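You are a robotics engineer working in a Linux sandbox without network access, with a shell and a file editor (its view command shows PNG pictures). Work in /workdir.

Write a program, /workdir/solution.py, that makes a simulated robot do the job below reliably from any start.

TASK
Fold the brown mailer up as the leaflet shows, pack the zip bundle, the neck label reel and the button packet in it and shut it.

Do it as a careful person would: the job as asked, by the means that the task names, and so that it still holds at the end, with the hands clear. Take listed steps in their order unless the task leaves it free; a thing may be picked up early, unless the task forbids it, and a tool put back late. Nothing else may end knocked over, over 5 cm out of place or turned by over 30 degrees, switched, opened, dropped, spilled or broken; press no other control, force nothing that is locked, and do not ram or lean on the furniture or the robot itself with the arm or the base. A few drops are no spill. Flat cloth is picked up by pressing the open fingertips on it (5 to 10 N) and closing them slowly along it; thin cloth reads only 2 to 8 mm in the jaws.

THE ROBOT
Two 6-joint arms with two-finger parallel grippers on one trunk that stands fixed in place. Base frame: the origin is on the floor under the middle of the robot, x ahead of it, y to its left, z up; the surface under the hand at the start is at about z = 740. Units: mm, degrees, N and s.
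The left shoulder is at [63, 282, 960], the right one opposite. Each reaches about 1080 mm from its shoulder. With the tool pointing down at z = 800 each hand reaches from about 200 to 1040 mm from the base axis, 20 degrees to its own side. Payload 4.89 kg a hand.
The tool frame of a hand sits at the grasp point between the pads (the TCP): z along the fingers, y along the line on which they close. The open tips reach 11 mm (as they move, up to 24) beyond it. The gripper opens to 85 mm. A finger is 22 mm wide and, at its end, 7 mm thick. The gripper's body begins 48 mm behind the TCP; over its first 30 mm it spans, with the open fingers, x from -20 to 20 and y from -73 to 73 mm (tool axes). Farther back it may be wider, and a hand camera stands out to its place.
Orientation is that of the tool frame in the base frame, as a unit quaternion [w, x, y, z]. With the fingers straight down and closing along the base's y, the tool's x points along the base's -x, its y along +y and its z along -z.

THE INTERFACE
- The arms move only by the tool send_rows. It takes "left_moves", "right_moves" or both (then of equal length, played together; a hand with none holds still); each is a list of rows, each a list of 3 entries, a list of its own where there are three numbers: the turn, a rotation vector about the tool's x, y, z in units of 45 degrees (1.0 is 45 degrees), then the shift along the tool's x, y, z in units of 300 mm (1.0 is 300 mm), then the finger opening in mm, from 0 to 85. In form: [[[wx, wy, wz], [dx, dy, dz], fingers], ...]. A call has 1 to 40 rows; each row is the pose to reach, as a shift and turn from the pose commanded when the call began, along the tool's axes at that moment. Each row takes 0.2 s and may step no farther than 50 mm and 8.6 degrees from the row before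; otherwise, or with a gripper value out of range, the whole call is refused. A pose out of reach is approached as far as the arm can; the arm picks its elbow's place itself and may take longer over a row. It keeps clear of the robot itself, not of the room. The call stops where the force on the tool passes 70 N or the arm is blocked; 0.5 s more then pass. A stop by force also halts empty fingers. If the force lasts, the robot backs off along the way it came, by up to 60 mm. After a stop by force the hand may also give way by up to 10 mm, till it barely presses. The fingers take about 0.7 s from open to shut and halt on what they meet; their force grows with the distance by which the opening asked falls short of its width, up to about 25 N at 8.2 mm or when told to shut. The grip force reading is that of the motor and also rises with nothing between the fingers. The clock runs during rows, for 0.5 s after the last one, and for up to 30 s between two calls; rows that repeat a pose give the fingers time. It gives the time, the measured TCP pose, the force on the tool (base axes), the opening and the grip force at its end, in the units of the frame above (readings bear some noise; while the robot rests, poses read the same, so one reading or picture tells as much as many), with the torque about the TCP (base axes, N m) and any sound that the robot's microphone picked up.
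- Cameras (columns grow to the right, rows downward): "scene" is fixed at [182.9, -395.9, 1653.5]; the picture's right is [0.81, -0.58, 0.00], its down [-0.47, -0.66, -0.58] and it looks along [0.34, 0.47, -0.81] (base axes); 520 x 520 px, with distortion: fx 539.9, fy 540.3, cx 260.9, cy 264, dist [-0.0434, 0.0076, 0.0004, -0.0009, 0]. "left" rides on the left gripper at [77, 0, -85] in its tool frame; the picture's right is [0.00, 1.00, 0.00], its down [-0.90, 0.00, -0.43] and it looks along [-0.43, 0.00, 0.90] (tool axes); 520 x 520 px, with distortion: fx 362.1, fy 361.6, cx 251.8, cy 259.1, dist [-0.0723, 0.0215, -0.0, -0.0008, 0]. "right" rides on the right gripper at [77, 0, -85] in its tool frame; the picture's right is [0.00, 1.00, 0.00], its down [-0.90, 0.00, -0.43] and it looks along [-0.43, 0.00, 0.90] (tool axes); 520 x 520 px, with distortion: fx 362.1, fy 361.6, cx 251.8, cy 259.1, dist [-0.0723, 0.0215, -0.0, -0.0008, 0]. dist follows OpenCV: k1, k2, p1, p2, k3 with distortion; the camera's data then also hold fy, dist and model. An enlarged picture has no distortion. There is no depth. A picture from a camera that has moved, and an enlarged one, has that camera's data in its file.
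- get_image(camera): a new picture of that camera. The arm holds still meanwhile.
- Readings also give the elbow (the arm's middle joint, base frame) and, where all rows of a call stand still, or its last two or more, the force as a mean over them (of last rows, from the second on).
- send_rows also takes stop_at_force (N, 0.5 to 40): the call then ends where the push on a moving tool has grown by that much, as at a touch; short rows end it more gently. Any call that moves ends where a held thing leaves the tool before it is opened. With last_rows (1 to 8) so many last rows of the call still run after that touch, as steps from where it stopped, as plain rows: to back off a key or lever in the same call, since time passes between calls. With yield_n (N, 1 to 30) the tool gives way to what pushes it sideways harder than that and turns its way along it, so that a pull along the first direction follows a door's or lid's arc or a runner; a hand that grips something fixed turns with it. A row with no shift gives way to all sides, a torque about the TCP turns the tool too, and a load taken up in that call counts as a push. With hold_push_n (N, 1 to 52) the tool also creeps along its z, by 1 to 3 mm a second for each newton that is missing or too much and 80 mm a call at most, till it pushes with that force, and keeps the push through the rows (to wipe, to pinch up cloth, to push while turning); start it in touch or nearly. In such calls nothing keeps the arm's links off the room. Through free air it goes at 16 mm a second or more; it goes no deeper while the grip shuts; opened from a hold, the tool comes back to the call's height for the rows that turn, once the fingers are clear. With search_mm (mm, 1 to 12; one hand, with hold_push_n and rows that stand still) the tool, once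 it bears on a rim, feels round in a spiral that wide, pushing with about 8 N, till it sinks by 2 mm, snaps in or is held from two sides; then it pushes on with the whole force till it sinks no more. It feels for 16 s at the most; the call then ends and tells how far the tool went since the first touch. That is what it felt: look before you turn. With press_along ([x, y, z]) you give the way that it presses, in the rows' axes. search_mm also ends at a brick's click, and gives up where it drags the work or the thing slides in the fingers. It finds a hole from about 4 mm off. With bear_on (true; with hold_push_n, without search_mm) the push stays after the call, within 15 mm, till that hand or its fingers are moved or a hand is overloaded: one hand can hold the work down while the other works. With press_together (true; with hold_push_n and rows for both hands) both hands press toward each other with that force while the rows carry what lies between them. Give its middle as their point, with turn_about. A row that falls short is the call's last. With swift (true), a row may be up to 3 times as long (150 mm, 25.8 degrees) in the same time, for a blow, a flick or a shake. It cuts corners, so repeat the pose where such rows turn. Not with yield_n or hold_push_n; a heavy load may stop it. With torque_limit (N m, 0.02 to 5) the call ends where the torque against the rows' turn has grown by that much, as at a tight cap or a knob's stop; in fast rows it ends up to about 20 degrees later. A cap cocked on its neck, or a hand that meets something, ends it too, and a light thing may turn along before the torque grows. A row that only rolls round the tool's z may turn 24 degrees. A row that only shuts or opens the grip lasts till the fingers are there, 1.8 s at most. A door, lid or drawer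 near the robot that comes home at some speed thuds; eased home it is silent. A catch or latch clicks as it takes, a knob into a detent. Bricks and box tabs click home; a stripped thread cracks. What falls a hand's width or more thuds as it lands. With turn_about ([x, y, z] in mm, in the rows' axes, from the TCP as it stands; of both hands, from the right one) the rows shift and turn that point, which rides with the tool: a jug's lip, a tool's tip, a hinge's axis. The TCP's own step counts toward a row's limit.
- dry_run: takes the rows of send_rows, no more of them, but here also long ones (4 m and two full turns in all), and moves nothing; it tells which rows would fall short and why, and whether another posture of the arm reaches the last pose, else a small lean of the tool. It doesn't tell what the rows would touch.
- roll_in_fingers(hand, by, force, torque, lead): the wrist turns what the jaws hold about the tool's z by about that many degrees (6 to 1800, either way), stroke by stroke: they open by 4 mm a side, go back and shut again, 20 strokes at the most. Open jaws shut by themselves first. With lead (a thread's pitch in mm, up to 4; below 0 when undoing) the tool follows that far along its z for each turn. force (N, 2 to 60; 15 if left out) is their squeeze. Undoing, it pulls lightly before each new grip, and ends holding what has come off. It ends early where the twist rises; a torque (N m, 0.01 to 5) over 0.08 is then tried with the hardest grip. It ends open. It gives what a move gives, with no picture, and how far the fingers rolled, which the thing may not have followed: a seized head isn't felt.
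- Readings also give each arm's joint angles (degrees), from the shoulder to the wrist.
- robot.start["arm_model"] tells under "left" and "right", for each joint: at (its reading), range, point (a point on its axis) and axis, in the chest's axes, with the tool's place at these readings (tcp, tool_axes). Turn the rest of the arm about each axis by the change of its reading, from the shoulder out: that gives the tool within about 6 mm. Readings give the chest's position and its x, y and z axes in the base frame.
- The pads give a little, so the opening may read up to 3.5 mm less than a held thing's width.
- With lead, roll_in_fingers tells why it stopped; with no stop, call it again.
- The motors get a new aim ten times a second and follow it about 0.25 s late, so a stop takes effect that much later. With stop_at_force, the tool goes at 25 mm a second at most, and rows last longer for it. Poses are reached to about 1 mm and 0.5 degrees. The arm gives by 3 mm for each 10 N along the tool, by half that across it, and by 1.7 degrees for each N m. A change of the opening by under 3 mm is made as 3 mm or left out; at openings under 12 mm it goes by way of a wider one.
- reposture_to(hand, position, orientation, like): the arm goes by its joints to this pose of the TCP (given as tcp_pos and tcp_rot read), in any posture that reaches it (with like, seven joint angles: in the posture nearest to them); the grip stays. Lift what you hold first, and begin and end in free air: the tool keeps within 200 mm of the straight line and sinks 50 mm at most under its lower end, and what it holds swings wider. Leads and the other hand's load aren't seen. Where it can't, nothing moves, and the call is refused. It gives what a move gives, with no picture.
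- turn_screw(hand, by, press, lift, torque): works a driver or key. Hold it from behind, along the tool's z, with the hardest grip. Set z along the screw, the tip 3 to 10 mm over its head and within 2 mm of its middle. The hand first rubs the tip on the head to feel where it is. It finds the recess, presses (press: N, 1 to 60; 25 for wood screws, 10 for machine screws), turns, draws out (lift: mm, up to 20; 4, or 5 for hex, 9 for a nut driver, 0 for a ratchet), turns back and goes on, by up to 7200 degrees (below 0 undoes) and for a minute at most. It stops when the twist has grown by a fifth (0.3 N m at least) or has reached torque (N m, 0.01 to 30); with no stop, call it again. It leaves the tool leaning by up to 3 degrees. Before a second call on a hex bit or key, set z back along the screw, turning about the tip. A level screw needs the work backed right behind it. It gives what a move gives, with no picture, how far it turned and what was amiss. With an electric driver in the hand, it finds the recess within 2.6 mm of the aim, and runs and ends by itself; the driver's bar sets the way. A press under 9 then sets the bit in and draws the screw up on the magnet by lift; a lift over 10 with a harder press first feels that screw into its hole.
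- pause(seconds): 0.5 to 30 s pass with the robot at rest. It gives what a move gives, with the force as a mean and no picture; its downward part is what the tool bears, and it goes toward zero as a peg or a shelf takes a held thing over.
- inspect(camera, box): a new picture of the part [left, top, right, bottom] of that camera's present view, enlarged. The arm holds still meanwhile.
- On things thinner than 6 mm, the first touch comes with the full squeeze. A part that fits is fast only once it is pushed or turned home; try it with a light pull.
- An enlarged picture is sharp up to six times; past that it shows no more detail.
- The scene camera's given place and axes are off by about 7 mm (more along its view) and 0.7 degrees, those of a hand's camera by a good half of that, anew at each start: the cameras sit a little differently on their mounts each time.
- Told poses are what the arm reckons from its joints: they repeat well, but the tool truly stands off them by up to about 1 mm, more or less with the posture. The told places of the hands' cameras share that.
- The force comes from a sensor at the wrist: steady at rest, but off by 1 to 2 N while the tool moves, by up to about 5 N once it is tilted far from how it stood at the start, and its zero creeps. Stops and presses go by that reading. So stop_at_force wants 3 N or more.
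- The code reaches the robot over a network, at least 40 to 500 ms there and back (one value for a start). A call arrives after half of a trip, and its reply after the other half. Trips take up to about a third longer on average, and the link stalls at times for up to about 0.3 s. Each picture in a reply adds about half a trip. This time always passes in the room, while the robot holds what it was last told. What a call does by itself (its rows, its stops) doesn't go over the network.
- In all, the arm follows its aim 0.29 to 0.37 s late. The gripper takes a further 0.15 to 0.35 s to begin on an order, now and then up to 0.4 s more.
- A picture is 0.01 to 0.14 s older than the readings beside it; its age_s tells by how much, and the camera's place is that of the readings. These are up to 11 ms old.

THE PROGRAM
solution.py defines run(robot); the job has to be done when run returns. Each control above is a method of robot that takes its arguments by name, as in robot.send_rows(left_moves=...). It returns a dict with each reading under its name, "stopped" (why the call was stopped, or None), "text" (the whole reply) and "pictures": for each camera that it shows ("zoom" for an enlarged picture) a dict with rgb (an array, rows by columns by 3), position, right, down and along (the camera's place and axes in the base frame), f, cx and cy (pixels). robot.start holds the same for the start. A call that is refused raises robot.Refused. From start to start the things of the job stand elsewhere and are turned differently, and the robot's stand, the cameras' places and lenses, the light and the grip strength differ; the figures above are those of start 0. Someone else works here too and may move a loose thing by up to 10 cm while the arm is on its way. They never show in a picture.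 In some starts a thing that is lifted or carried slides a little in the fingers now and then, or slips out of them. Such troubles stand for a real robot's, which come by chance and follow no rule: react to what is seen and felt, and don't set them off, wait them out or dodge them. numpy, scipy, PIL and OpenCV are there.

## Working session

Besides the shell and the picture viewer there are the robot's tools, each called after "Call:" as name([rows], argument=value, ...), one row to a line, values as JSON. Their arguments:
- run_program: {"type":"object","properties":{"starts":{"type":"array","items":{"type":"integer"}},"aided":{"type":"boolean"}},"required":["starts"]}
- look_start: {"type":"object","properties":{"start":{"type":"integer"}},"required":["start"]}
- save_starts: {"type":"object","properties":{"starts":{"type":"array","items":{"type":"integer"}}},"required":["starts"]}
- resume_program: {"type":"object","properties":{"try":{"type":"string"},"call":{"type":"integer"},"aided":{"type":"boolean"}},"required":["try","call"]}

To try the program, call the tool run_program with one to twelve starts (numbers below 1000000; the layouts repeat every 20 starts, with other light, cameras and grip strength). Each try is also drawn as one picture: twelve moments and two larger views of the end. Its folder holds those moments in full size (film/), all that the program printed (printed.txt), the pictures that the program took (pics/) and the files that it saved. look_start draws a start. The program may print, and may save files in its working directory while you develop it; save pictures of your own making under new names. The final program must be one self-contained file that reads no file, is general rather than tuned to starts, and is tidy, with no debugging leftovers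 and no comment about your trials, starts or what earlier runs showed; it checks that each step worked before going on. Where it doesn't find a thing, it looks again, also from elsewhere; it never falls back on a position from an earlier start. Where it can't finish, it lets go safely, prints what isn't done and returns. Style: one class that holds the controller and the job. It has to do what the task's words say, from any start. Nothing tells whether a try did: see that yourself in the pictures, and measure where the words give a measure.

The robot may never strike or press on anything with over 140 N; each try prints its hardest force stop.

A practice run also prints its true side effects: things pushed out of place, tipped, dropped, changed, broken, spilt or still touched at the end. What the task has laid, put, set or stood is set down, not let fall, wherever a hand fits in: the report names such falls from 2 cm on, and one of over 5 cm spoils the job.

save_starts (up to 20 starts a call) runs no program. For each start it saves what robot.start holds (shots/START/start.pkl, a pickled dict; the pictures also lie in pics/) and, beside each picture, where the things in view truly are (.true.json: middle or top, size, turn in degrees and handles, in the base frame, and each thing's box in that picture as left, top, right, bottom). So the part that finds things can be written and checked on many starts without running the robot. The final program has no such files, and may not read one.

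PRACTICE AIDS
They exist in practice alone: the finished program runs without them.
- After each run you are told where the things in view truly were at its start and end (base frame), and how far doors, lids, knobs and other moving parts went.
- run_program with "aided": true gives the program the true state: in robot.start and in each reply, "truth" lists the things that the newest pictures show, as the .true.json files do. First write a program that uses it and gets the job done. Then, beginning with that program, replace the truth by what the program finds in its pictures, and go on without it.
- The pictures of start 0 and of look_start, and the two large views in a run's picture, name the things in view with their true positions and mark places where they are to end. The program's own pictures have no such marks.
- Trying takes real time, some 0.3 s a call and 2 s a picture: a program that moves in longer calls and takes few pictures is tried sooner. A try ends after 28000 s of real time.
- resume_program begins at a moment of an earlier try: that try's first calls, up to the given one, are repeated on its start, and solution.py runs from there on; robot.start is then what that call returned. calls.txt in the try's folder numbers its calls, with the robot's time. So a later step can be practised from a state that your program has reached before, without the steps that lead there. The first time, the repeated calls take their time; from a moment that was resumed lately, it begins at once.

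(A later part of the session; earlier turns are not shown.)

```bash
cd /workdir; ls runs runs/019*; cat runs/019*/log.txt; cat runs/019*/calls.txt | cut -c1-120
```

```text
runs:
002_start1
003_start1
004_start1
005_start1
006_start1
007_start1
008_start1
009_start1
010_start1
011_start1
012_start1
013_start1
014_start1
015_start1
016_start1
017_start1
018_start1
019_start1

runs/019_start1:
calls.txt
film
film.png
log.txt
pics
printed.txt
s01_lift.png
s02_held.png
s03_b80.png
s04_b140.png
s05_bdone.png
s06_be.png
s07_fe.png
s08_ears.png
s09_up.png
s10_r90.png
s11_r165.png
s12_done.png
solution.py
== back t=51
pinch | l p[-63.1  36.4  65.4] e[-0.2  0.2  0.6] F[-1.3 -0.1  0.3] o3.0 c [-1. -0.  2.] -94.0 f=82
lifted | l p[-63.4  55.  100.7] e[-0.5  0.1  0.7] F[-1.8 -0.8 -1. ] o3.0 | r p[ 262.5 -119.7  142.7] e[-0.8 -0.5 -1. ] F[-2.7 -3.6 -0.7] o0.0 c [-2.  3. 44.] -90.0 f=79 lI=3 lO=2 lT=4
  look lift [-2.  3. 44.] -90.0 13 f=79 lI=3 lO=2 lT=4
under | r p[261.9 -74.6  22.9] e[-1.4 -0.4 -0.8] F[-2.8 -3.5 -0.9] o0.0 c [-2.  3. 44.] -90.0 f=79 lI=3 lO=2 lT=4
lowered | l p[-63.4  36.4  65.7] e[-0.5  0.2  0.9] F[-1.5  0.2  1. ] o3.3 | r p[261.9 -74.8  22.8] e[-1.4 -0.6 -0.9] F[-2.1 -4.  -1.1] o0.0 c [-1. -1.  7.] -90.0 f=87
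released | l p[-72.1  35.9 124.6] e[-0.8 -0.3  0.4] F[-1.   0.1 -0.9] o35.9 | r p[261.8 -74.6  22.9] e[-1.5 -0.4 -0.8] F[-2.7 -4.5 -0.6] o0.0 c [-2.  0.  7.] -90.0 f=83
press | l p[-2.7  0.5 25.8] e[0. 0. 0.] F[-8.   1.7 44.2] o0.0 c [-2.  0.  1.] -90.0 b=7 f=83 Lid=5
  look held [-2.  0.  1.] -90.0 0 b=7 f=83 Lid=5
30 | r p[230.9 -74.6 111.1] e[-1.9 -0.4 -0.6] F[-1.4 -5.3 -3.2] o0.0 c [-2.  0.  1.] -90.0 b=28 f=83 Lid=11 tFlap=2
60 | r p[149.1 -74.1 186.2] e[-1.1  0.1 -1. ] F[-1.4 -3.3 -1.9] o0.0 c [-2.  0.  1.] -90.0 b=60 f=83 Lid=10 tFlap=2
80 | r p[ 81.6 -73.8 208.6] e[-1.   0.4 -0.5] F[-1.  -4.  -1.7] o0.0 c [-2.  0.  1.] -90.0 b=80 f=83 Lid=10 tFlap=2
  look b80 [-2.  0.  1.] -90.0 0 b=80 f=83 Lid=10 tFlap=2
rel | r p[247.3 -77.6  63.4] e[-1.  -0.8 -0.9] F[-2.  -3.1  0.2] o0.0 c [-2.  0.  1.] -90.0 b=34 f=83
press | l p[  1.  164.1  17.5] e[0. 0. 0.] F[-9.6 -3.7 44.3] o85.5 c [0. 0. 2.] -89.0 f=83
top | r p[-62.7 -76.4 116.1] e[-0.4  0.4  1.8] F[-0.2 -2.9  0.8] o0.0 c [0. 0. 2.] -89.0 f=83 lbe=-2 Lid=13
  look b140 [0. 0. 2.] -89.0 0 f=83 lbe=-2 Lid=13 rbe=-2
held | r p[-62.9 -76.8 116.1] e[-0.5  0.   1.8] F[-1.7 -2.2  1.1] o0.0 c [0. 0. 2.] -89.0 f=83 lbe=-4 Lid=11 rbe=-4
rel | r p[141.1 -76.7 169.3] e[-0.1  0.2  0.2] F[-2.  -2.  -0.5] o0.0 c [0. 0. 2.] -89.0 b=79 f=83
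  look bdone [0. 0. 1.] -89.0 0 b=79 f=83
== ears right t=130
pinch | l p[-62.5  35.7  65.2] e[ 0.4 -0.5  0.4] F[-0.9 -0.5  0. ] o3.0 c [0. 0. 2.] -89.0 b=79 f=82
held | l p[-55.8  36.   65.6] e[ 0.5 -0.2  2.2] F[-1.4  0.   5.7] o3.0 c [0. 0. 1.] -89.0 b=79 f=88
be40 | r p[  41.5 -146.7   44.4] e[-0.2 -2.2  1.8] F[-0.1 -6.6 -0.1] o0.0 c [-1.  1.  3.] -89.0 b=90 f=90 rbe=29 rLidWing=4
be100 | r p[   8.  -101.5   50. ] e[-1.1  0.1  1.5] F[-1.  -3.5  1.3] o0.0 c [0. 2. 2.] -88.0 b=83 f=88 rbe=96 rLidWing=11
be155 | r p[ 19.8 -65.2  49. ] e[-1.4 -0.3  1. ] F[-1.3 -2.7  1.4] o0.0 c [0. 2. 1.] -88.0 b=74 f=88 rbe=145 rLidWing=11
  look be [0. 2. 1.] -88.0 0 b=74 f=88 rbe=145 rLidWing=11
rel | r p[ -84.1 -132.    58.3] e[-1.3  0.2  2.4] F[-0.3 -1.   0. ] o0.0 c [0. 1. 1.] -89.0 b=72 f=88 rbe=83
fe80 | r p[ -19.6 -115.7   59. ] e[-1.5  0.2  1.8] F[-2.5 -2.  -0.5] o0.0 c [1. 2. 1.] -88.0 b=72 f=88 rbe=83 rfe=75 rLidWing=11
fe152 | r p[-21.5 -68.1  59.1] e[-0.6  0.2  1.5] F[ 0.4 -1.5 -1.2] o0.0 c [0. 2. 2.] -89.0 b=72 f=88 rbe=83 rfe=150 rLidWing=11
  look fe [0. 2. 1.] -89.0 0 b=72 f=88 rbe=83 rfe=150 rLidWing=11
  look ears [0. 2. 2.] -89.0 0 b=72 f=88 rbe=83 rfe=86
== side right t=165
lifted | l p[-56.   47.9  82.6] e[0.3 0.1 0.2] F[-2.4 -0.6 -0.1] o3.0 | r p[  -1.8 -287.6   85.6] e[-1.8  0.1  2.6] F[-1.6 -2.1 -1.4] o0.0 c [ 0.  3. 24.] -89.0 b=72 f=87 lO=2 lT=3 rbe=83 rfe=86
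under | r p[  -1.9 -238.1   25.7] e[-1.9 -0.3  2.7] F[-1.8 -5.7 -0.7] o0.0 c [-1.  4. 24.] -89.0 b=72 f=87 lO=2 lT=3 rbe=83 rfe=86
lowered | l p[-55.8  36.2  65.2] e[0.5 0.  1.8] F[-1.7  1.5  3.3] o3.0 | r p[  -2.2 -237.8   25.4] e[-2.2 -0.   2.4] F[-2.7 -3.6 -0.9] o0.0 c [0. 1. 2.] -89.0 b=72 f=88 rbe=83 rfe=86 rI=5 rO=10 rT=6
40 | l p[-55.8  36.2  65.2] e[0.5 0.  1.8] F[-1.2  0.5  3.6] o3.0 | r p[  -1.7 -205.7  100.3] e[-1.7 -0.   2.2] F[-2.3 -2.6 -1.1] o0.0 c [1. 1. 2.] -89.0 b=72 f=88 rbe=83 rfe=86 rI=8 rLidWing=11 rO=38 rT=9
90 | l p[-55.8  36.3  65.1] e[0.5 0.1 1.7] F[-1.7  0.5  4.1] o3.0 | r p[  -0.6 -120.3  128.4] e[-0.6  0.6  2.2] F[-1.4 -2.6  0.1] o50.0 c [0. 2. 2.] -89.0 b=72 f=88 rbe=89 rfe=90 rI=6 rLidWing=11 rO=90 rT=7
  look up [0. 2. 2.] -89.0 0 b=72 f=88 rbe=90 rfe=90 rI=6 rLidWing=11 rO=90 rT=7
roll90 | l p[-55.9  36.4  65.1] e[0.4 0.2 1.7] F[-2.   1.5  4.7] o3.0 | r p[ -0.4 -83.   92.6] e[-0.4 -0.   2.2] F[-0.9 -1.4  1.9] o44.4 c [0. 2. 1.] -89.0 b=71 f=88 rbe=91 rfe=89 rI=18 rLidWing=11 rO=88 rT=66
  look r90 [0. 2. 1.] -89.0 0 b=71 f=88 rbe=91 rfe=89 rI=18 rLidWing=11 rO=88 rT=67
roll165 | l p[-55.9  35.8  65. ] e[ 0.3 -0.4  1.6] F[-1.9 -0.5  4. ] o3.0 | r p[ -0.7 -82.7  56.2] e[-0.7  1.3  4.6] F[0.4 4.1 8.3] o24.1 c [0. 1. 1.] -89.0 b=71 f=88 rbe=89 rfe=89 rI=108 rLidWing=11 rO=89 rT=52
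  look r165 [0. 1. 1.] -89.0 0 b=71 f=88 rbe=89 rfe=89 rI=108 rLidWing=11 rO=89 rT=52
shut | l p[-55.7  35.2  65.2] e[ 0.5 -1.   1.8] F[-1.4 -3.1  4. ] o3.3 | r p[ -1.  -89.7  52.5] e[-1.   0.1  3.5] F[-0.5  0.1  6. ] o9.6 c [0. 0. 1.] -89.0 b=70 f=88 rbe=90 rfe=90 rI=124 rLidWing=11 rO=90 rT=55
no click
open | l p[-55.7  35.2  65.2] e[ 0.5 -1.   1.8] F[-2.1 -3.1  4. ] o3.3 | r p[ -0.9 -88.1  54.2] e[-0.9  1.7  5.2] F[-1.1  4.7  4.2] o31.1 c [0. 0. 1.] -89.0 b=70 f=88 rbe=89 rfe=90 rI=118 rLidWing=11 rO=90 rT=43
  look done [0. 1. 1.] -89.0 0 b=70 f=83 rbe=83 rfe=86 rI=68 rLidWing=11 rO=51 rT=35
1 3.1 s send_rows
2 5.2 s send_rows
3 6.5 s send_rows
4 9.6 s send_rows
5 10.8 s send_rows
6 14.6 s send_rows
7 16.8 s send_rows
8 18.9 s send_rows
9 19.2 s inspect
10 24.3 s send_rows
11 26.5 s send_rows
12 29.2 s send_rows
13 31.8 s send_rows
14 44.8 s pause
15 47.1 s send_rows
16 49.3 s send_rows
17 51.1 s send_rows
18 53.6 s send_rows
19 55.6 s send_rows
20 63.2 s send_rows
21 63.6 s get_image
22 64.1 s inspect
23 66.5 s send_rows
24 68.7 s send_rows
25 70.6 s send_rows
26 72.1 s send_rows
27 76.2 s send_rows
28 78.4 s send_rows
29 80.4 s send_rows
30 80.8 s inspect
31 83.4 s send_rows
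32 86.6 s send_rows
33 88.5 s send_rows
34 88.9 s inspect
35 94.9 s send_rows
36 96.6 s send_rows
37 100.7 s send_rows
38 102.5 s send_rows
39 104.8 s send_rows
40 109.8 s send_rows
41 110.1 s inspect
42 123.2 s pause
43 126.3 s send_rows
44 128.2 s send_rows
45 130.1 s send_rows
46 130.5 s inspect
47 133.2 s send_rows
48 135.0 s send_rows
49 136.3 s send_rows
50 138.5 s send_rows
51 140.6 s send_rows
52 143.7 s send_rows
53 145.4 s send_rows
54 145.8 s inspect
55 148.9 s pause
56 151.2 s send_rows
57 153.9 s send_rows
58 156.2 s send_rows
59 158.1 s send_rows
60 158.5 s inspect
61 161.6 s pause
62 163.5 s send_rows
63 165.2 s send_rows
64 165.6 s inspect
65 167.7 s send_rows
66 169.6 s send_rows
67 171.3 s send_rows
68 173.7 s send_rows
69 176.2 s send_rows
70 176.5 s inspect
71 179.8 s send_rows
72 180.2 s inspect
73 184.2 s send_rows
74 184.6 s inspect
75 186.6 s send_rows
76 188.7 s send_rows
77 190.3 s send_rows
78 192.3 s send_rows
79 193.9 s send_rows
80 194.3 s inspect
```

View /workdir/my/m.png

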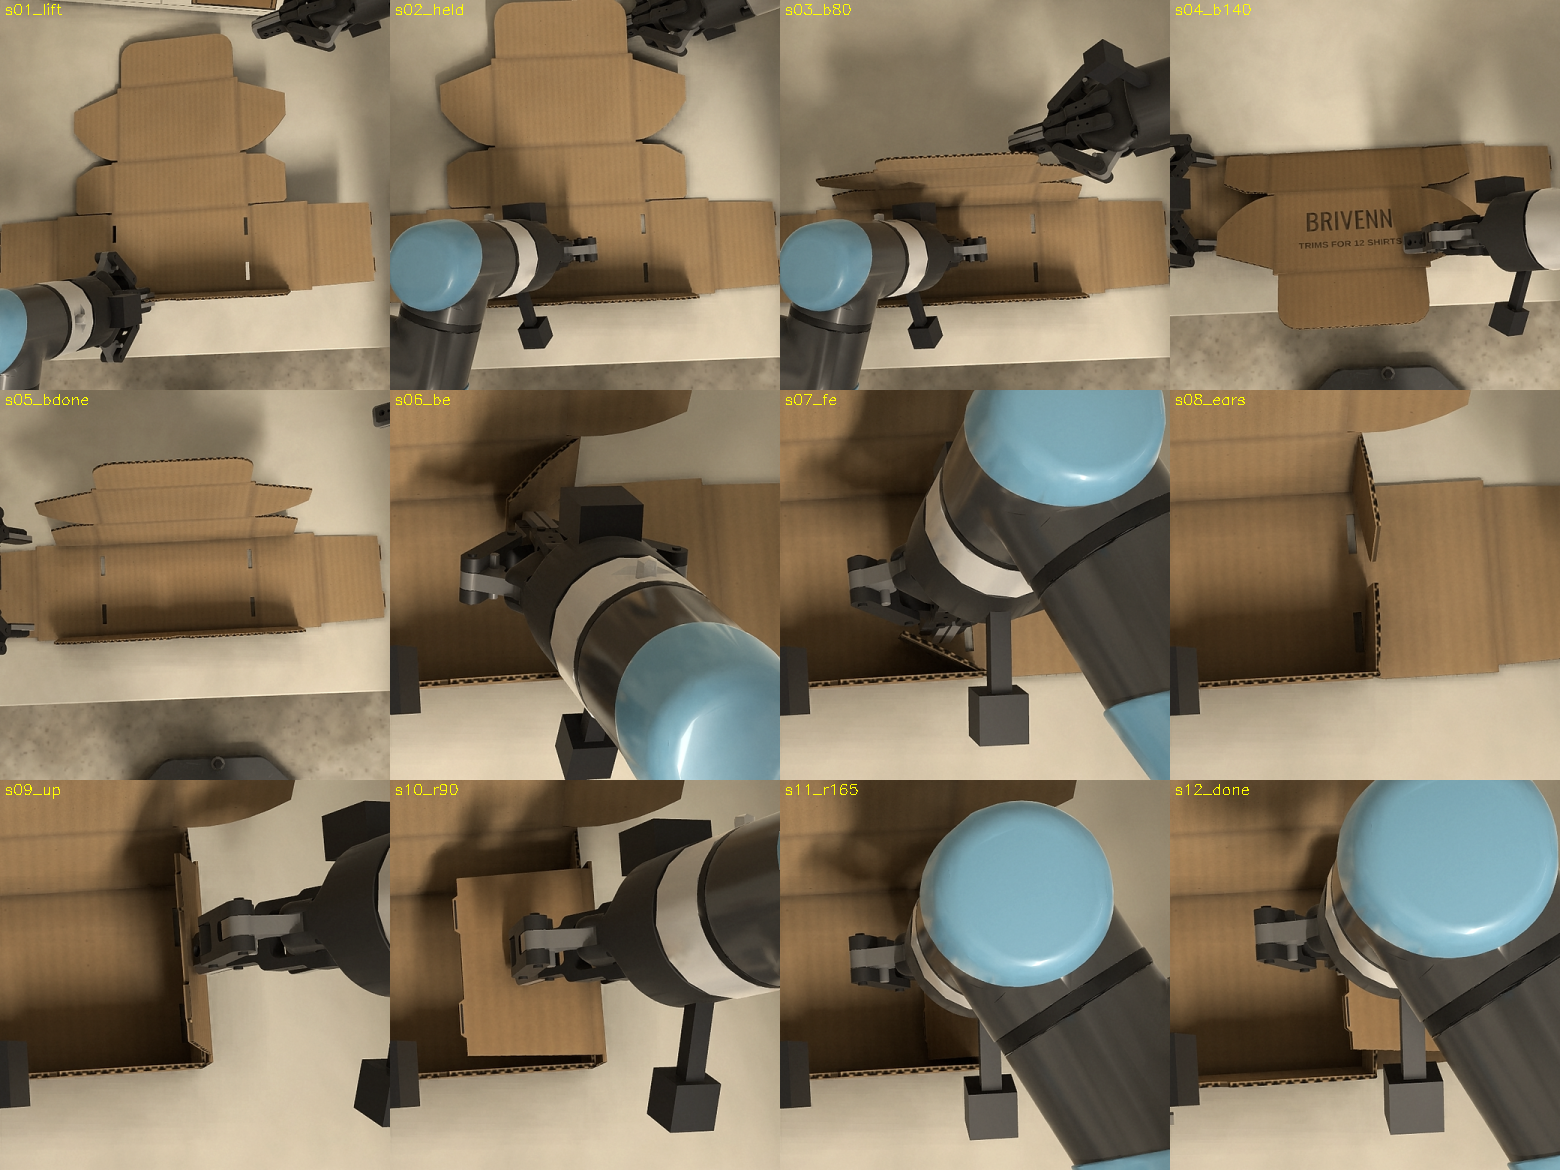

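View /workdir/my/leaf.png

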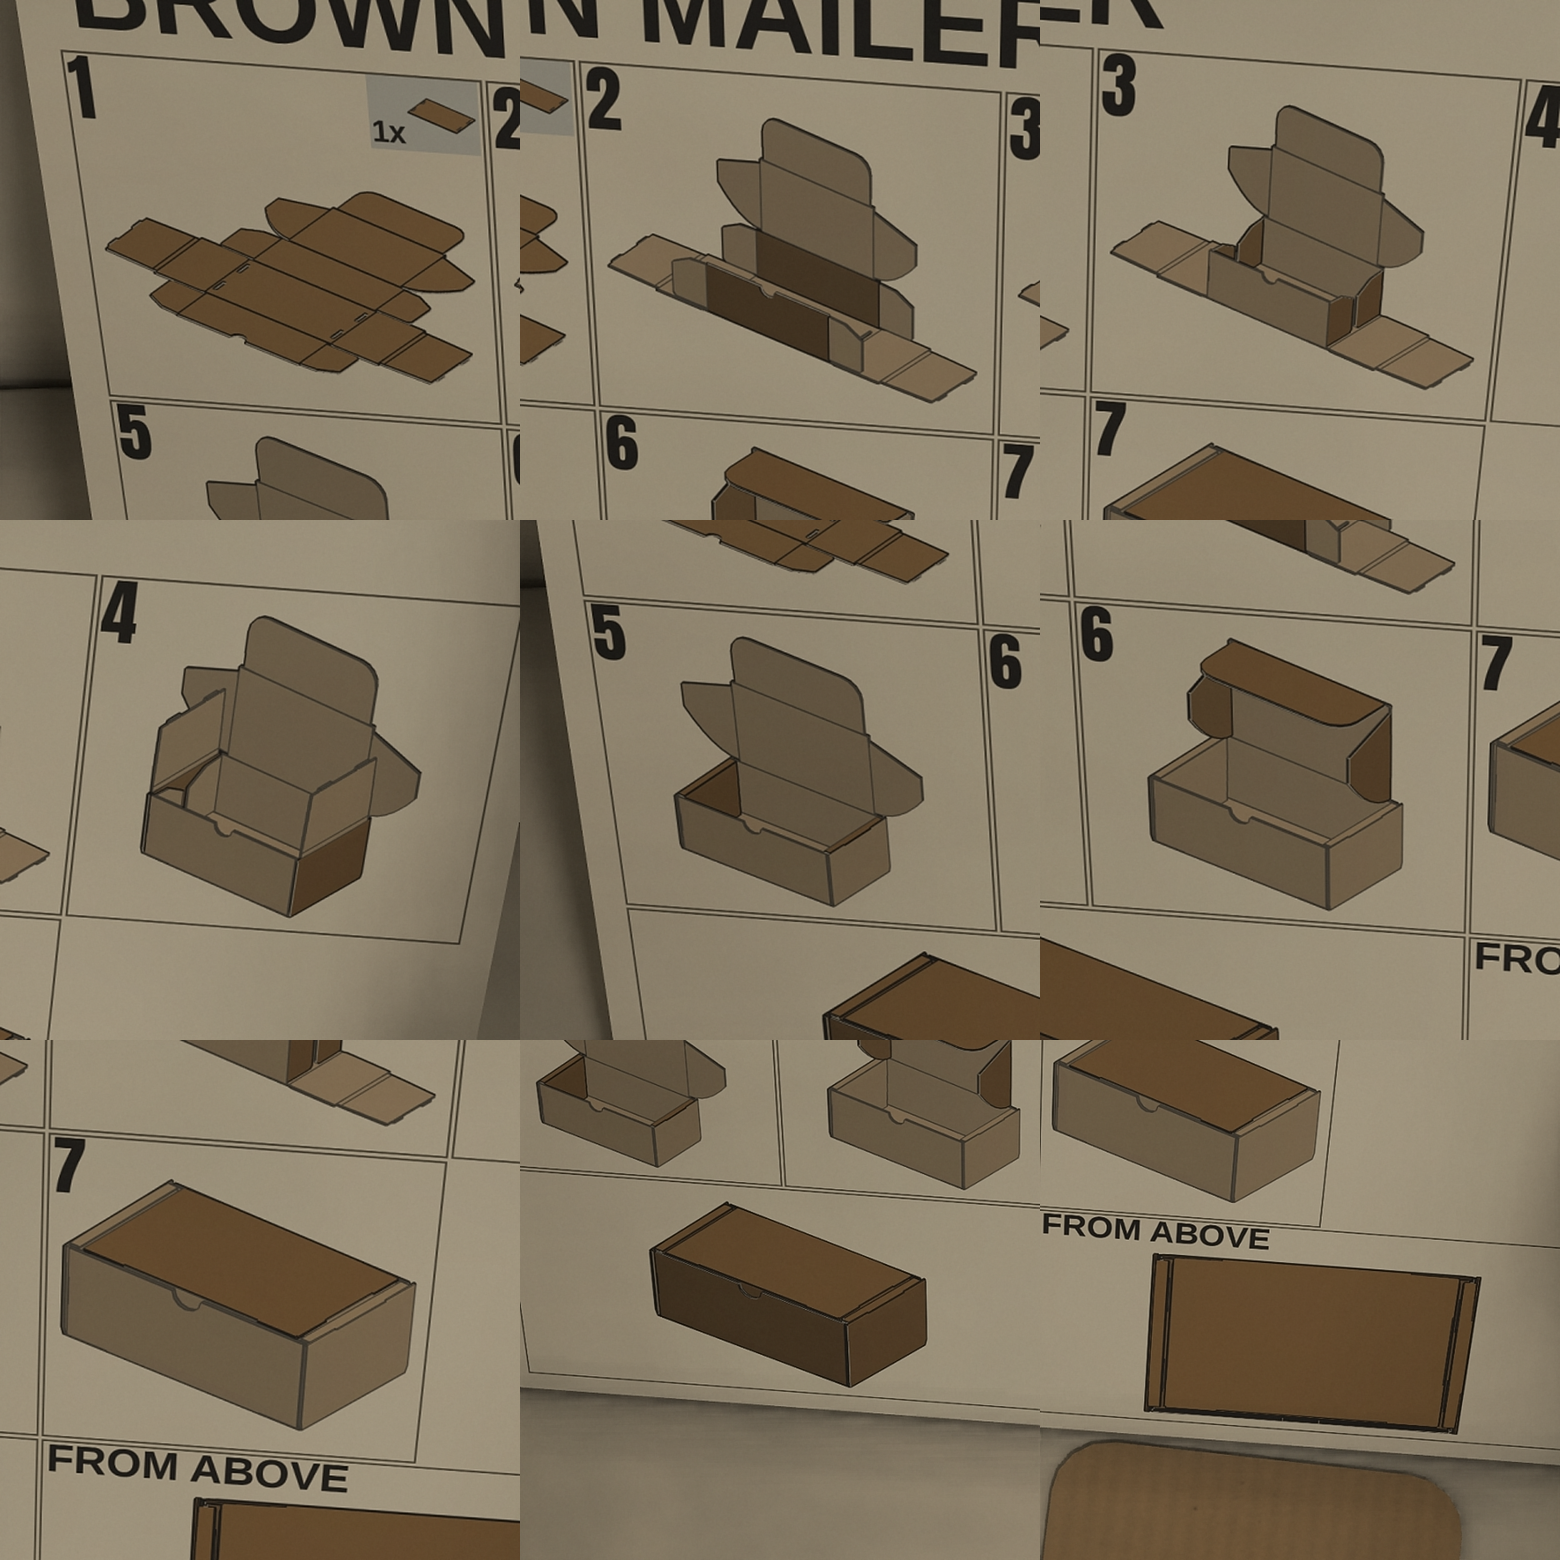

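```bash
cd /workdir; cat runs/011*/log.txt | cut -c1-230; cat my/model.py | head -120; cat my/mock.py
```

```text
rel | r p[-120.5  -24.1   56.7] e[-0.4  0.9  0. ] F[ 0.4 -1.1  2.2] o0.0 f=66
later | r p[-120.2  -24.1   56.8] e[-0.1  0.9  0.1] F[ 0.3 -1.1  2.1] o0.0 f=66
top 125 0 | r p[-42.  -24.5  67.8] e[-0.7  0.5  0.3] F[-3.3 -0.5  1.7] o0.0 f=124
  -25 | r p[-65.4 -24.6  76.5] e[-0.2  0.4 -0.2] F[-0.9 -1.2  1.7] o0.0 f=100
rel | r p[-110.8  -24.5   64.6] e[ 0.   0.5 -0.2] F[ 0.7 -0.2  1.8] o0.0 f=69
later | r p[-110.6  -24.4   64.7] e[ 0.2  0.6 -0.1] F[1.  0.2 2. ] o0.0 f=69
top 125 20 | r p[-41.5 -24.6  67.5] e[-0.1  0.4  0. ] F[-2.9 -1.7  3.7] o0.0 f=125
held | r p[-41.6 -24.5  67.4] e[-0.2  0.5 -0.1] F[-1.9 -1.8  3.3] o0.0 f=125
  -25 | r p[-65.2 -24.7  76.1] e[-0.1  0.3 -0.6] F[ 0.3 -1.   1.9] o0.0 f=100
rel | r p[-111.1  -24.3   64.5] e[-0.2  0.7 -0.3] F[ 1.  -0.5  2. ] o0.0 f=74
later | r p[-110.9  -24.2   64.7] e[-0.   0.8 -0.1] F[ 0.9 -0.8  2. ] o0.0 f=74
top 140 0 | r p[-31.4 -24.3  58.8] e[-1.7  0.7  1.5] F[-4.4 -1.4  6.5] o0.0 f=138 lfe=-5 rfe=-5
  -25 | r p[-50.9 -24.6  72.1] e[-0.5  0.4 -0.3] F[-0.7 -0.8  2.4] o0.0 f=115 lfe=-1 rfe=-1
rel | r p[-111.3  -24.2   64.3] e[-0.5  0.8 -0.5] F[ 0.4 -1.2  2.3] o0.0 f=78 lfe=-1 rfe=-1
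later | r p[-111.1  -24.1   64.4] e[-0.3  0.9 -0.4] F[ 0.5 -1.4  2.5] o0.0 f=78 lfe=-1 rfe=-1
top 155 0 | r p[-25.  -24.6  50.4] e[-3.8  0.4  5.9] F[-12.9  -4.6  17.3] o0.0 f=148 lfe=-28 rfe=-28
  -25 | r p[-37.6 -24.5  64.4] e[-0.5  0.5 -0. ] F[-0.5 -1.4  2. ] o0.0 f=130 lfe=-18 rfe=-18
rel | r p[-110.5  -24.3   64.9] e[0.4 0.7 0.1] F[ 0.3 -1.   2. ] o0.0 f=83 lfe=-18 rfe=-18
later | r p[-110.8  -24.3   64.4] e[ 0.1  0.7 -0.4] F[-0.1 -1.1  2.6] o0.0 f=83 lfe=-18 rfe=-18
top 165 0 | r p[-20.5 -24.1  42.8] e[-3.1  0.9  7.9] F[-10.3  -5.4  19.9] o0.0 f=157 lfe=-62 rfe=-62
  -25 | r p[-30.2 -24.8  57.4] e[-0.5  0.2  0.1] F[-0.1 -0.6  3. ] o0.0 f=140 lfe=-34 rfe=-34
rel | r p[-110.8  -24.2   64.6] e[ 0.1  0.8 -0.2] F[ 0.6 -0.9  2.4] o0.0 f=88 lfe=-34 rfe=-34
later | r p[-110.6  -24.2   64.6] e[ 0.3  0.8 -0.2] F[ 0.8 -1.4  1.9] o0.0 f=88 lfe=-34 rfe=-34
top 165 20 | r p[-19.7 -24.3  41.5] e[-2.3  0.7  6.6] F[-9.6 -3.8 17.6] o0.0 f=160 lfe=-72 rfe=-72
held | r p[-19.4 -24.3  41.2] e[-2.   0.7  6.3] F[-8.7 -3.8 17.4] o0.0 f=160 lfe=-74 rfe=-74
  -25 | r p[-30.1 -24.5  57.1] e[-0.4  0.5 -0.2] F[ 0.1 -0.2  1.9] o0.0 f=140 lfe=-43 rfe=-43
rel | r p[-110.5  -24.4   65.2] e[0.3 0.6 0.4] F[ 0.3 -1.   1.7] o0.0 f=96 lfe=-43 rfe=-43
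later | r p[-110.9  -24.5   64.7] e[-0.1  0.5 -0.1] F[ 0.4 -1.   2.2] o0.0 f=96 lfe=-43 rfe=-43
# offline geometry: arms, gripper, box panels, mock robot
import numpy as np, pickle, cv2
from scipy.spatial.transform import Rotation as Rot
def rot(axis,deg):
    a=np.array(axis,float); return Rot.from_rotvec(a/np.linalg.norm(a)*np.radians(deg)).as_matrix()
START=pickle.load(open('/workdir/shots/1/start.pkl','rb'))
AM=START['arm_model']; CH=np.array([0,0,960.]); J=[0,1,3,4,5,6]
def fk(h,q):
    m=AM[h]; R=np.eye(3); t=np.zeros(3); pts=[]; ax=[]
    for k,j in enumerate(J):
        p=R@np.array(m['point'][j])+t; a=R@np.array(m['axis'][j]); pts.append(p+CH); ax.append(a)
        Rj=rot(a,q[k]-m['at'][j]); R=Rj@R; t=Rj@(t-p)+p
    return R@np.array(m['tcp'])+t+CH, R@np.array(m['tool_axes']).T, np.array(pts), np.array(ax)
def ik(h,p,R,q):
    q=np.array(q,float)
    for it in range(60):
        p0,R0,pts,ax=fk(h,q); e=np.r_[p-p0,200*Rot.from_matrix(R@R0.T).as_rotvec()]
        if np.linalg.norm(e)<0.05: break
        Jm=np.r_[np.cross(ax,p0-pts).T,200*ax.T]
        d=np.degrees(np.linalg.solve(Jm.T@Jm+4*np.eye(6),Jm.T@e)); q+=d*min(1,15/np.abs(d).max())
    return q,np.linalg.norm(e)
def limits(h,q):
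    r=np.array([AM[h]['range'][j] for j in J]); return np.minimum(q-r[:,0],r[:,1]-q)
def tipz(g): return 23.8-(56.75-np.sqrt(57**2-(g/2-5.3)**2))
def gboxes(g):
    t=tipz(g); B={}
    for s,n in ((1,'+'),(-1,'-')):
        y=lambda a,b:tuple(sorted((s*a,s*b)))
        B['pad'+n]=((-11,11),y(g/2,g/2+4.8),(t-37,t))
        B['fin'+n]=((-11,11),y(g/2+4.8,g/2+13),(t-40,t-6.5))
        B['fin2'+n]=((-14,14),y(g/2+4,g/2+24),(t-52,t-43))
        w=np.interp(g,[0,40,85],[46,59,75])
        B['link'+n]=((-14,14),y(g/2+8,(g/2+24+w)/2),(t-62,t-52))
        B['knu'+n]=((-17.5,17.5),y(g/4,w),(23.8-78,min(t-62,23.8-62)))
        B['knu2'+n]=((-17.5,17.5),y(0,np.interp(g,[0,40,85],[62,68,75])),(23.8-100,23.8-78))
    B['body']=((-20,20),(-45,45),(23.8-120,23.8-95))
    B['cyl']=((-35,35),(-35,35),(23.8-175,23.8-120))
    B['plug']=((-55,-30),(-15,15),(23.8-145,23.8-108))
    B['cam']=((20,98),(-15,15),(23.8-140,23.8-108))
    return B
def boxpts(b,step=5):
    ax=[np.linspace(lo,hi,max(2,int((hi-lo)/step)+1)) for lo,hi in b]
    G=np.stack(np.meshgrid(*ax,indexing='ij'),-1); m=np.zeros(G.shape[:3],bool)
    m[[0,-1]]=m[:,[0,-1]]=m[:,:,[0,-1]]=True
    return G[m]
_c={}
def gpts(g,step=5):
    k=(round(g),step)
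    if k not in _c: _c[k]={n:boxpts(b,step) for n,b in gboxes(k[0]).items()}
    return _c[k]
def capsules(h,q):
    p,R,pts,ax=fk(h,q); z=R[:,2]; a=ax[1]*(1 if h=='left' else -1)
    wc=p-z*242
    w2=pts[4]; w1=pts[3]
    return [(pts[1],pts[2]+a*0-a*131,60),(pts[2],pts[3],45),(w1+a*25,w2-a*0,42),(w2-(wc-w2)*0.25,wc,42),(wc-z*25,p-z*130,42)]
def segdist(P,a,b):
    d=b-a; f=np.clip((P-a)@d/(d@d),0,1); return np.linalg.norm(P-a-f[:,None]*d,axis=1)
def armgap(S):
    # S: {h:(q,g)}
    out=(1e9,'')
    G={};C={};F={}
    for h,(q,g) in S.items():
        p,R,_,_=fk(h,q); F[h]=(p,R,g); G[h]=np.vstack(list(gpts(g,12).values()))@R.T+p; C[h]=capsules(h,q)
    for h,o in (('left','right'),('right','left')):
        for i,(a,b,r) in enumerate(C[h]):
            d=segdist(G[o],a,b).min()-r
            if d<out[0]: out=(d,f'{h[0]}cap{i}-grip')
            for j,(a2,b2,r2) in enumerate(C[o]):
                d=segdist(np.linspace(a2,b2,12),a,b).min()-r-r2
                if d<out[0]: out=(d,f'{h[0]}cap{i}-cap{j}')
    p,R,g=F['left']; L=(G['right']-p)@R
    for n,b in gboxes(g).items():
        b=np.array(b); d=np.linalg.norm(np.maximum(0,np.maximum(b[:,0]-L,L-b[:,1])),axis=1).min()
        if d<out[0]: out=(d,'l'+n+'-grip')
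    return out
# ---- box: polygons in flat (u,v) coordinates, hinge (point, outward direction), parent
def mir(P): return P+[(u,-v) for u,v in P[::-1]]
PAN={'floor':(None,None,None,mir([(-54,93),(54,93)])),
 'front':('floor',(-54,0),(-1,0),mir([(-54,90),(-125,90)])),
 'back':('floor',(54,0),(1,0),mir([(54,90),(125,90)])),
 'lid':('back',(125,0),(1,0),mir([(125,82),(229.6,82)])),
 'tuck':('lid',(229.6,0),(1,0),mir([(229.6,78),(276,78),(290,72),(296,58)]))}
for s,n in ((1,'l'),(-1,'r')):
    f=lambda P:[(u,s*v) for u,v in P]
    ear=[(57,90),(123,90),(121.5,115),(107,140),(57,140)]
    PAN[n+'fe']=('front',(0,90*s),(0,s),f([(-u,v) for u,v in ear]))
    PAN[n+'be']=('back',(0,90*s),(0,s),f(ear))
    PAN[n+'wing']=('lid',(0,82*s),(0,s),f([(127,82),(223,82),(202,145),(172,145),(150,125),(135,102)]))
    PAN[n+'o']=('floor',(0,93.3*s),(0,s),f([(-56,93.3),(56,93.3),(56,164.2),(-56,164.2)]))
    PAN[n+'t']=(n+'o',(0,164.2*s),(0,s),f([(-54,164.2),(54,164.2),(54,171.2),(-54,171.2)]))
    PAN[n+'i']=(n+'t',(0,171.2*s),(0,s),f([(-52,171.2),(52,171.2),(49,240),(-49,240)]))
def frames(A):
    F={'floor':(np.eye(3),np.array([0,0,1.4]))}
    for n,(par,hp,d,P) in PAN.items():
        if par is None: continue
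        R0,t0=F[par]; a=A.get(n,A.get(n[0]+'t',0) if n[1:]=='i' else 0)
        Rj=rot(np.cross([*d,0],[0,0,1]),a); hp=np.array([*hp,0.])
        F[n]=(R0@Rj,R0@(hp-Rj@hp)+t0)
    return F
def polydist(Q,P):
    P=np.array(P,float); E=np.roll(P,-1,0)-P; d=np.full(len(Q),1e9); sg=[]
    for a,e in zip(P,E):
        f=np.clip((Q-a)@e/(e@e),0,1); d=np.minimum(d,np.linalg.norm(Q-a-f[:,None]*e,axis=1)); sg.append(e[0]*(Q-a)[:,1]-e[1]*(Q-a)[:,0])
    sg=np.array(sg); d[(sg>=0).all(0)|(sg<=0).all(0)]=0
    return d
def clear(p,R,g,A,lim=12,step=3):
    # pose in the mailer frame (z from the table); returns {panel:(gap,part)}
    out={}; F=frames(A); G=gpts(g,step); names=[n for n,x in G.items() for _ in x]; W=np.vstack(list(G.values()))@R.T+p
    i=W[:,2].argmin()
    if W[i,2]<lim: out['table']=(round(W[i,2],1),names[i])
    for n,(Rn,t) in F.items():
        L=(W-t)@Rn; m=np.nonzero(np.abs(L[:,2])<lim+2)[0]
        if not len(m): continue
        d=np.hypot(polydist(L[m,:2],PAN[n][3]),L[m,2])-1.4; i=d.argmin()
        if d[i]<lim: out[n]=(round(d[i],1),names[m[i]])
    return out
def fmt(c): return ' '.join(f'{k}:{v[0]:.0f}{v[1]}' for k,v in c.items())
def draw(items,fn='/workdir/my/m.png',sz=330,views=((0,0),(90,0),(0,90)),scale=0.85,centre=(0,0,90)):
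    # items: list of (A,[(p,R,g)..],label); views: azimuth, elevation
    rows=[]
import sys,os; sys.path.insert(0,'/workdir/my'); os.makedirs('/tmp/mk',exist_ok=True); os.chdir('/tmp/mk')
import model
m=model.Mock(int(sys.argv[1]) if len(sys.argv)>1 else 1); g={}
exec(open('/workdir/solution.py').read(),g); g['run'](m); m.report()
```

```bash
cd /workdir/my
sed -n 120,200p model.py
```

```text
    rows=[]
    for az,el in views:
        row=[]
        V=np.array([[0,-1,0],[0,0,-1],[1,0,0.]])@rot([0,1,0],-el)@rot([0,0,1],-az)
        for A,H,lab in items:
            im=np.full((sz,sz,3),255,np.uint8); pr=lambda X:np.int32(((X-np.array(centre))@V.T)[:,:2]*scale+sz/2)
            for n,(Rn,t) in frames(A).items():
                cv2.polylines(im,[pr(np.c_[np.array(PAN[n][3]),np.zeros(len(PAN[n][3]))]@Rn.T+t)],True,(30,90,160),1,cv2.LINE_AA)
            for k,(p,R,g) in enumerate(H):
                for b in gboxes(g).values():
                    C=np.array([[x,y,z] for x in b[0] for y in b[1] for z in b[2]])@R.T+p
                    cv2.polylines(im,[cv2.convexHull(pr(C))],True,((200,0,0),(0,140,0))[k%2],1,cv2.LINE_AA)
            cv2.putText(im,lab,(3,12),0,0.42,(0,0,0),1); row.append(im)
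        rows.append(np.hstack(row))
    cv2.imwrite(fn,np.vstack(rows))
class Mock:
    class Refused(Exception): pass
    def __init__(s,start=1,verbose=True):
        import json,copy
        st=pickle.load(open(f'/workdir/shots/{start}/start.pkl','rb')); s.st=st
        s.truth=[t for c in ('left','right','scene') for t in json.load(open(f'/workdir/shots/{start}/pics/000_{c}.true.json'))['things']]
        s.q={h:np.array(st[h+'_joint angles'])[J] for h in ('left','right')}; s.g={h:85. for h in s.q}; s.t=0; s.n=0
        s.P={h:fk(h,s.q[h])[:2] for h in s.q}
        s.start={**st,**s.reply()}; s.tag=''; s.worst={}
    def reply(s,stopped=None):
        r={'time':s.t,'stopped':stopped,'text':'','truth':s.truth,'pictures':{}}
        for h in s.q:
            p,R=s.P[h]; q=Rot.from_matrix(R).as_quat()
            r.update({h+'_tcp_pos':list(p),h+'_tcp_rot':[q[3],*q[:3]],h+'_force':[0,0,0],h+'_moment':[0,0,0],h+'_opening':s.g[h],h+'_grip_force':0,h+'_joint angles':list(np.insert(s.q[h],2,0))})
        return r
    def note(s,kind,val,txt):
        k=(s.tag,kind)
        if k not in s.worst or val<s.worst[k][0]: s.worst[k]=(val,f'call {s.n} {txt}')
    def send_rows(s,left_moves=None,right_moves=None,**kw):
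        s.n+=1; M={h:m for h,m in (('left',left_moves),('right',right_moves)) if m is not None}; P0=dict(s.P)
        n=len(next(iter(M.values()))); assert 1<=n<=40 and all(len(m)==n for m in M.values())
        for i in range(n):
            dt=0.2
            for h,m in M.items():
                w,d,g=m[i]; p=P0[h][0]+P0[h][1]@np.array(d)*300; R=P0[h][1]@Rot.from_rotvec(np.array(w)*np.pi/4).as_matrix()
                step=np.linalg.norm(p-s.P[h][0]); assert step<=50.01 and 0<=g<=85
                rv=np.degrees(Rot.from_matrix(s.P[h][1].T@R).as_rotvec()); assert np.linalg.norm(rv)<=8.61 or (np.linalg.norm(rv[:2])<0.01 and abs(rv[2])<=24),rv
                if 'stop_at_force' in kw: dt=max(dt,step/25)
                q,e=ik(h,p,R,s.q[h]); l=limits(h,q)
                s.note('jstep',-np.abs(q-s.q[h]).max(),h); s.note('ik',-e,h); s.note('lim',l.min(),f'{h} j{l.argmin()}')
                s.note('sing',abs(np.sin(np.radians(q[4]))),h)
                s.note('low',min(min(a[2],b[2])-r for a,b,r in capsules(h,q)[2:])-740,h)
                s.note('chest',min(min(a[0],b[0])-r for a,b,r in capsules(h,q)[2:])-150,h)
                s.q[h]=q; s.P[h]=(p,R); s.g[h]=g
            s.t+=dt
            d,w=armgap({h:(s.q[h],s.g[h]) for h in s.q}); s.note('gap',d,w)
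        s.t+=0.9
        return s.reply('stopped: the force changed' if 'stop_at_force' in kw else None)
    def pause(s,seconds): s.n+=1; s.t+=seconds+0.3; return s.reply()
    def get_image(s,camera): s.n+=1; s.t+=0.4; return {'pictures':{camera:s.st['pictures'][camera]},'truth':s.truth}
    def inspect(s,camera,box): s.n+=1; s.t+=0.4; return {'pictures':{'zoom':s.st['pictures'][camera]},'truth':s.truth}
    def report(s):
        th={'jstep':-20,'ik':-0.5,'lim':10,'sing':0.3,'low':30,'chest':40,'gap':40}
        for (tag,k),(v,t) in s.worst.items():
            if v<th[k]: print(f'{tag:14s}{k:6s}{v:7.1f} {t}')
        print('time',round(s.t),'calls',s.n)
```

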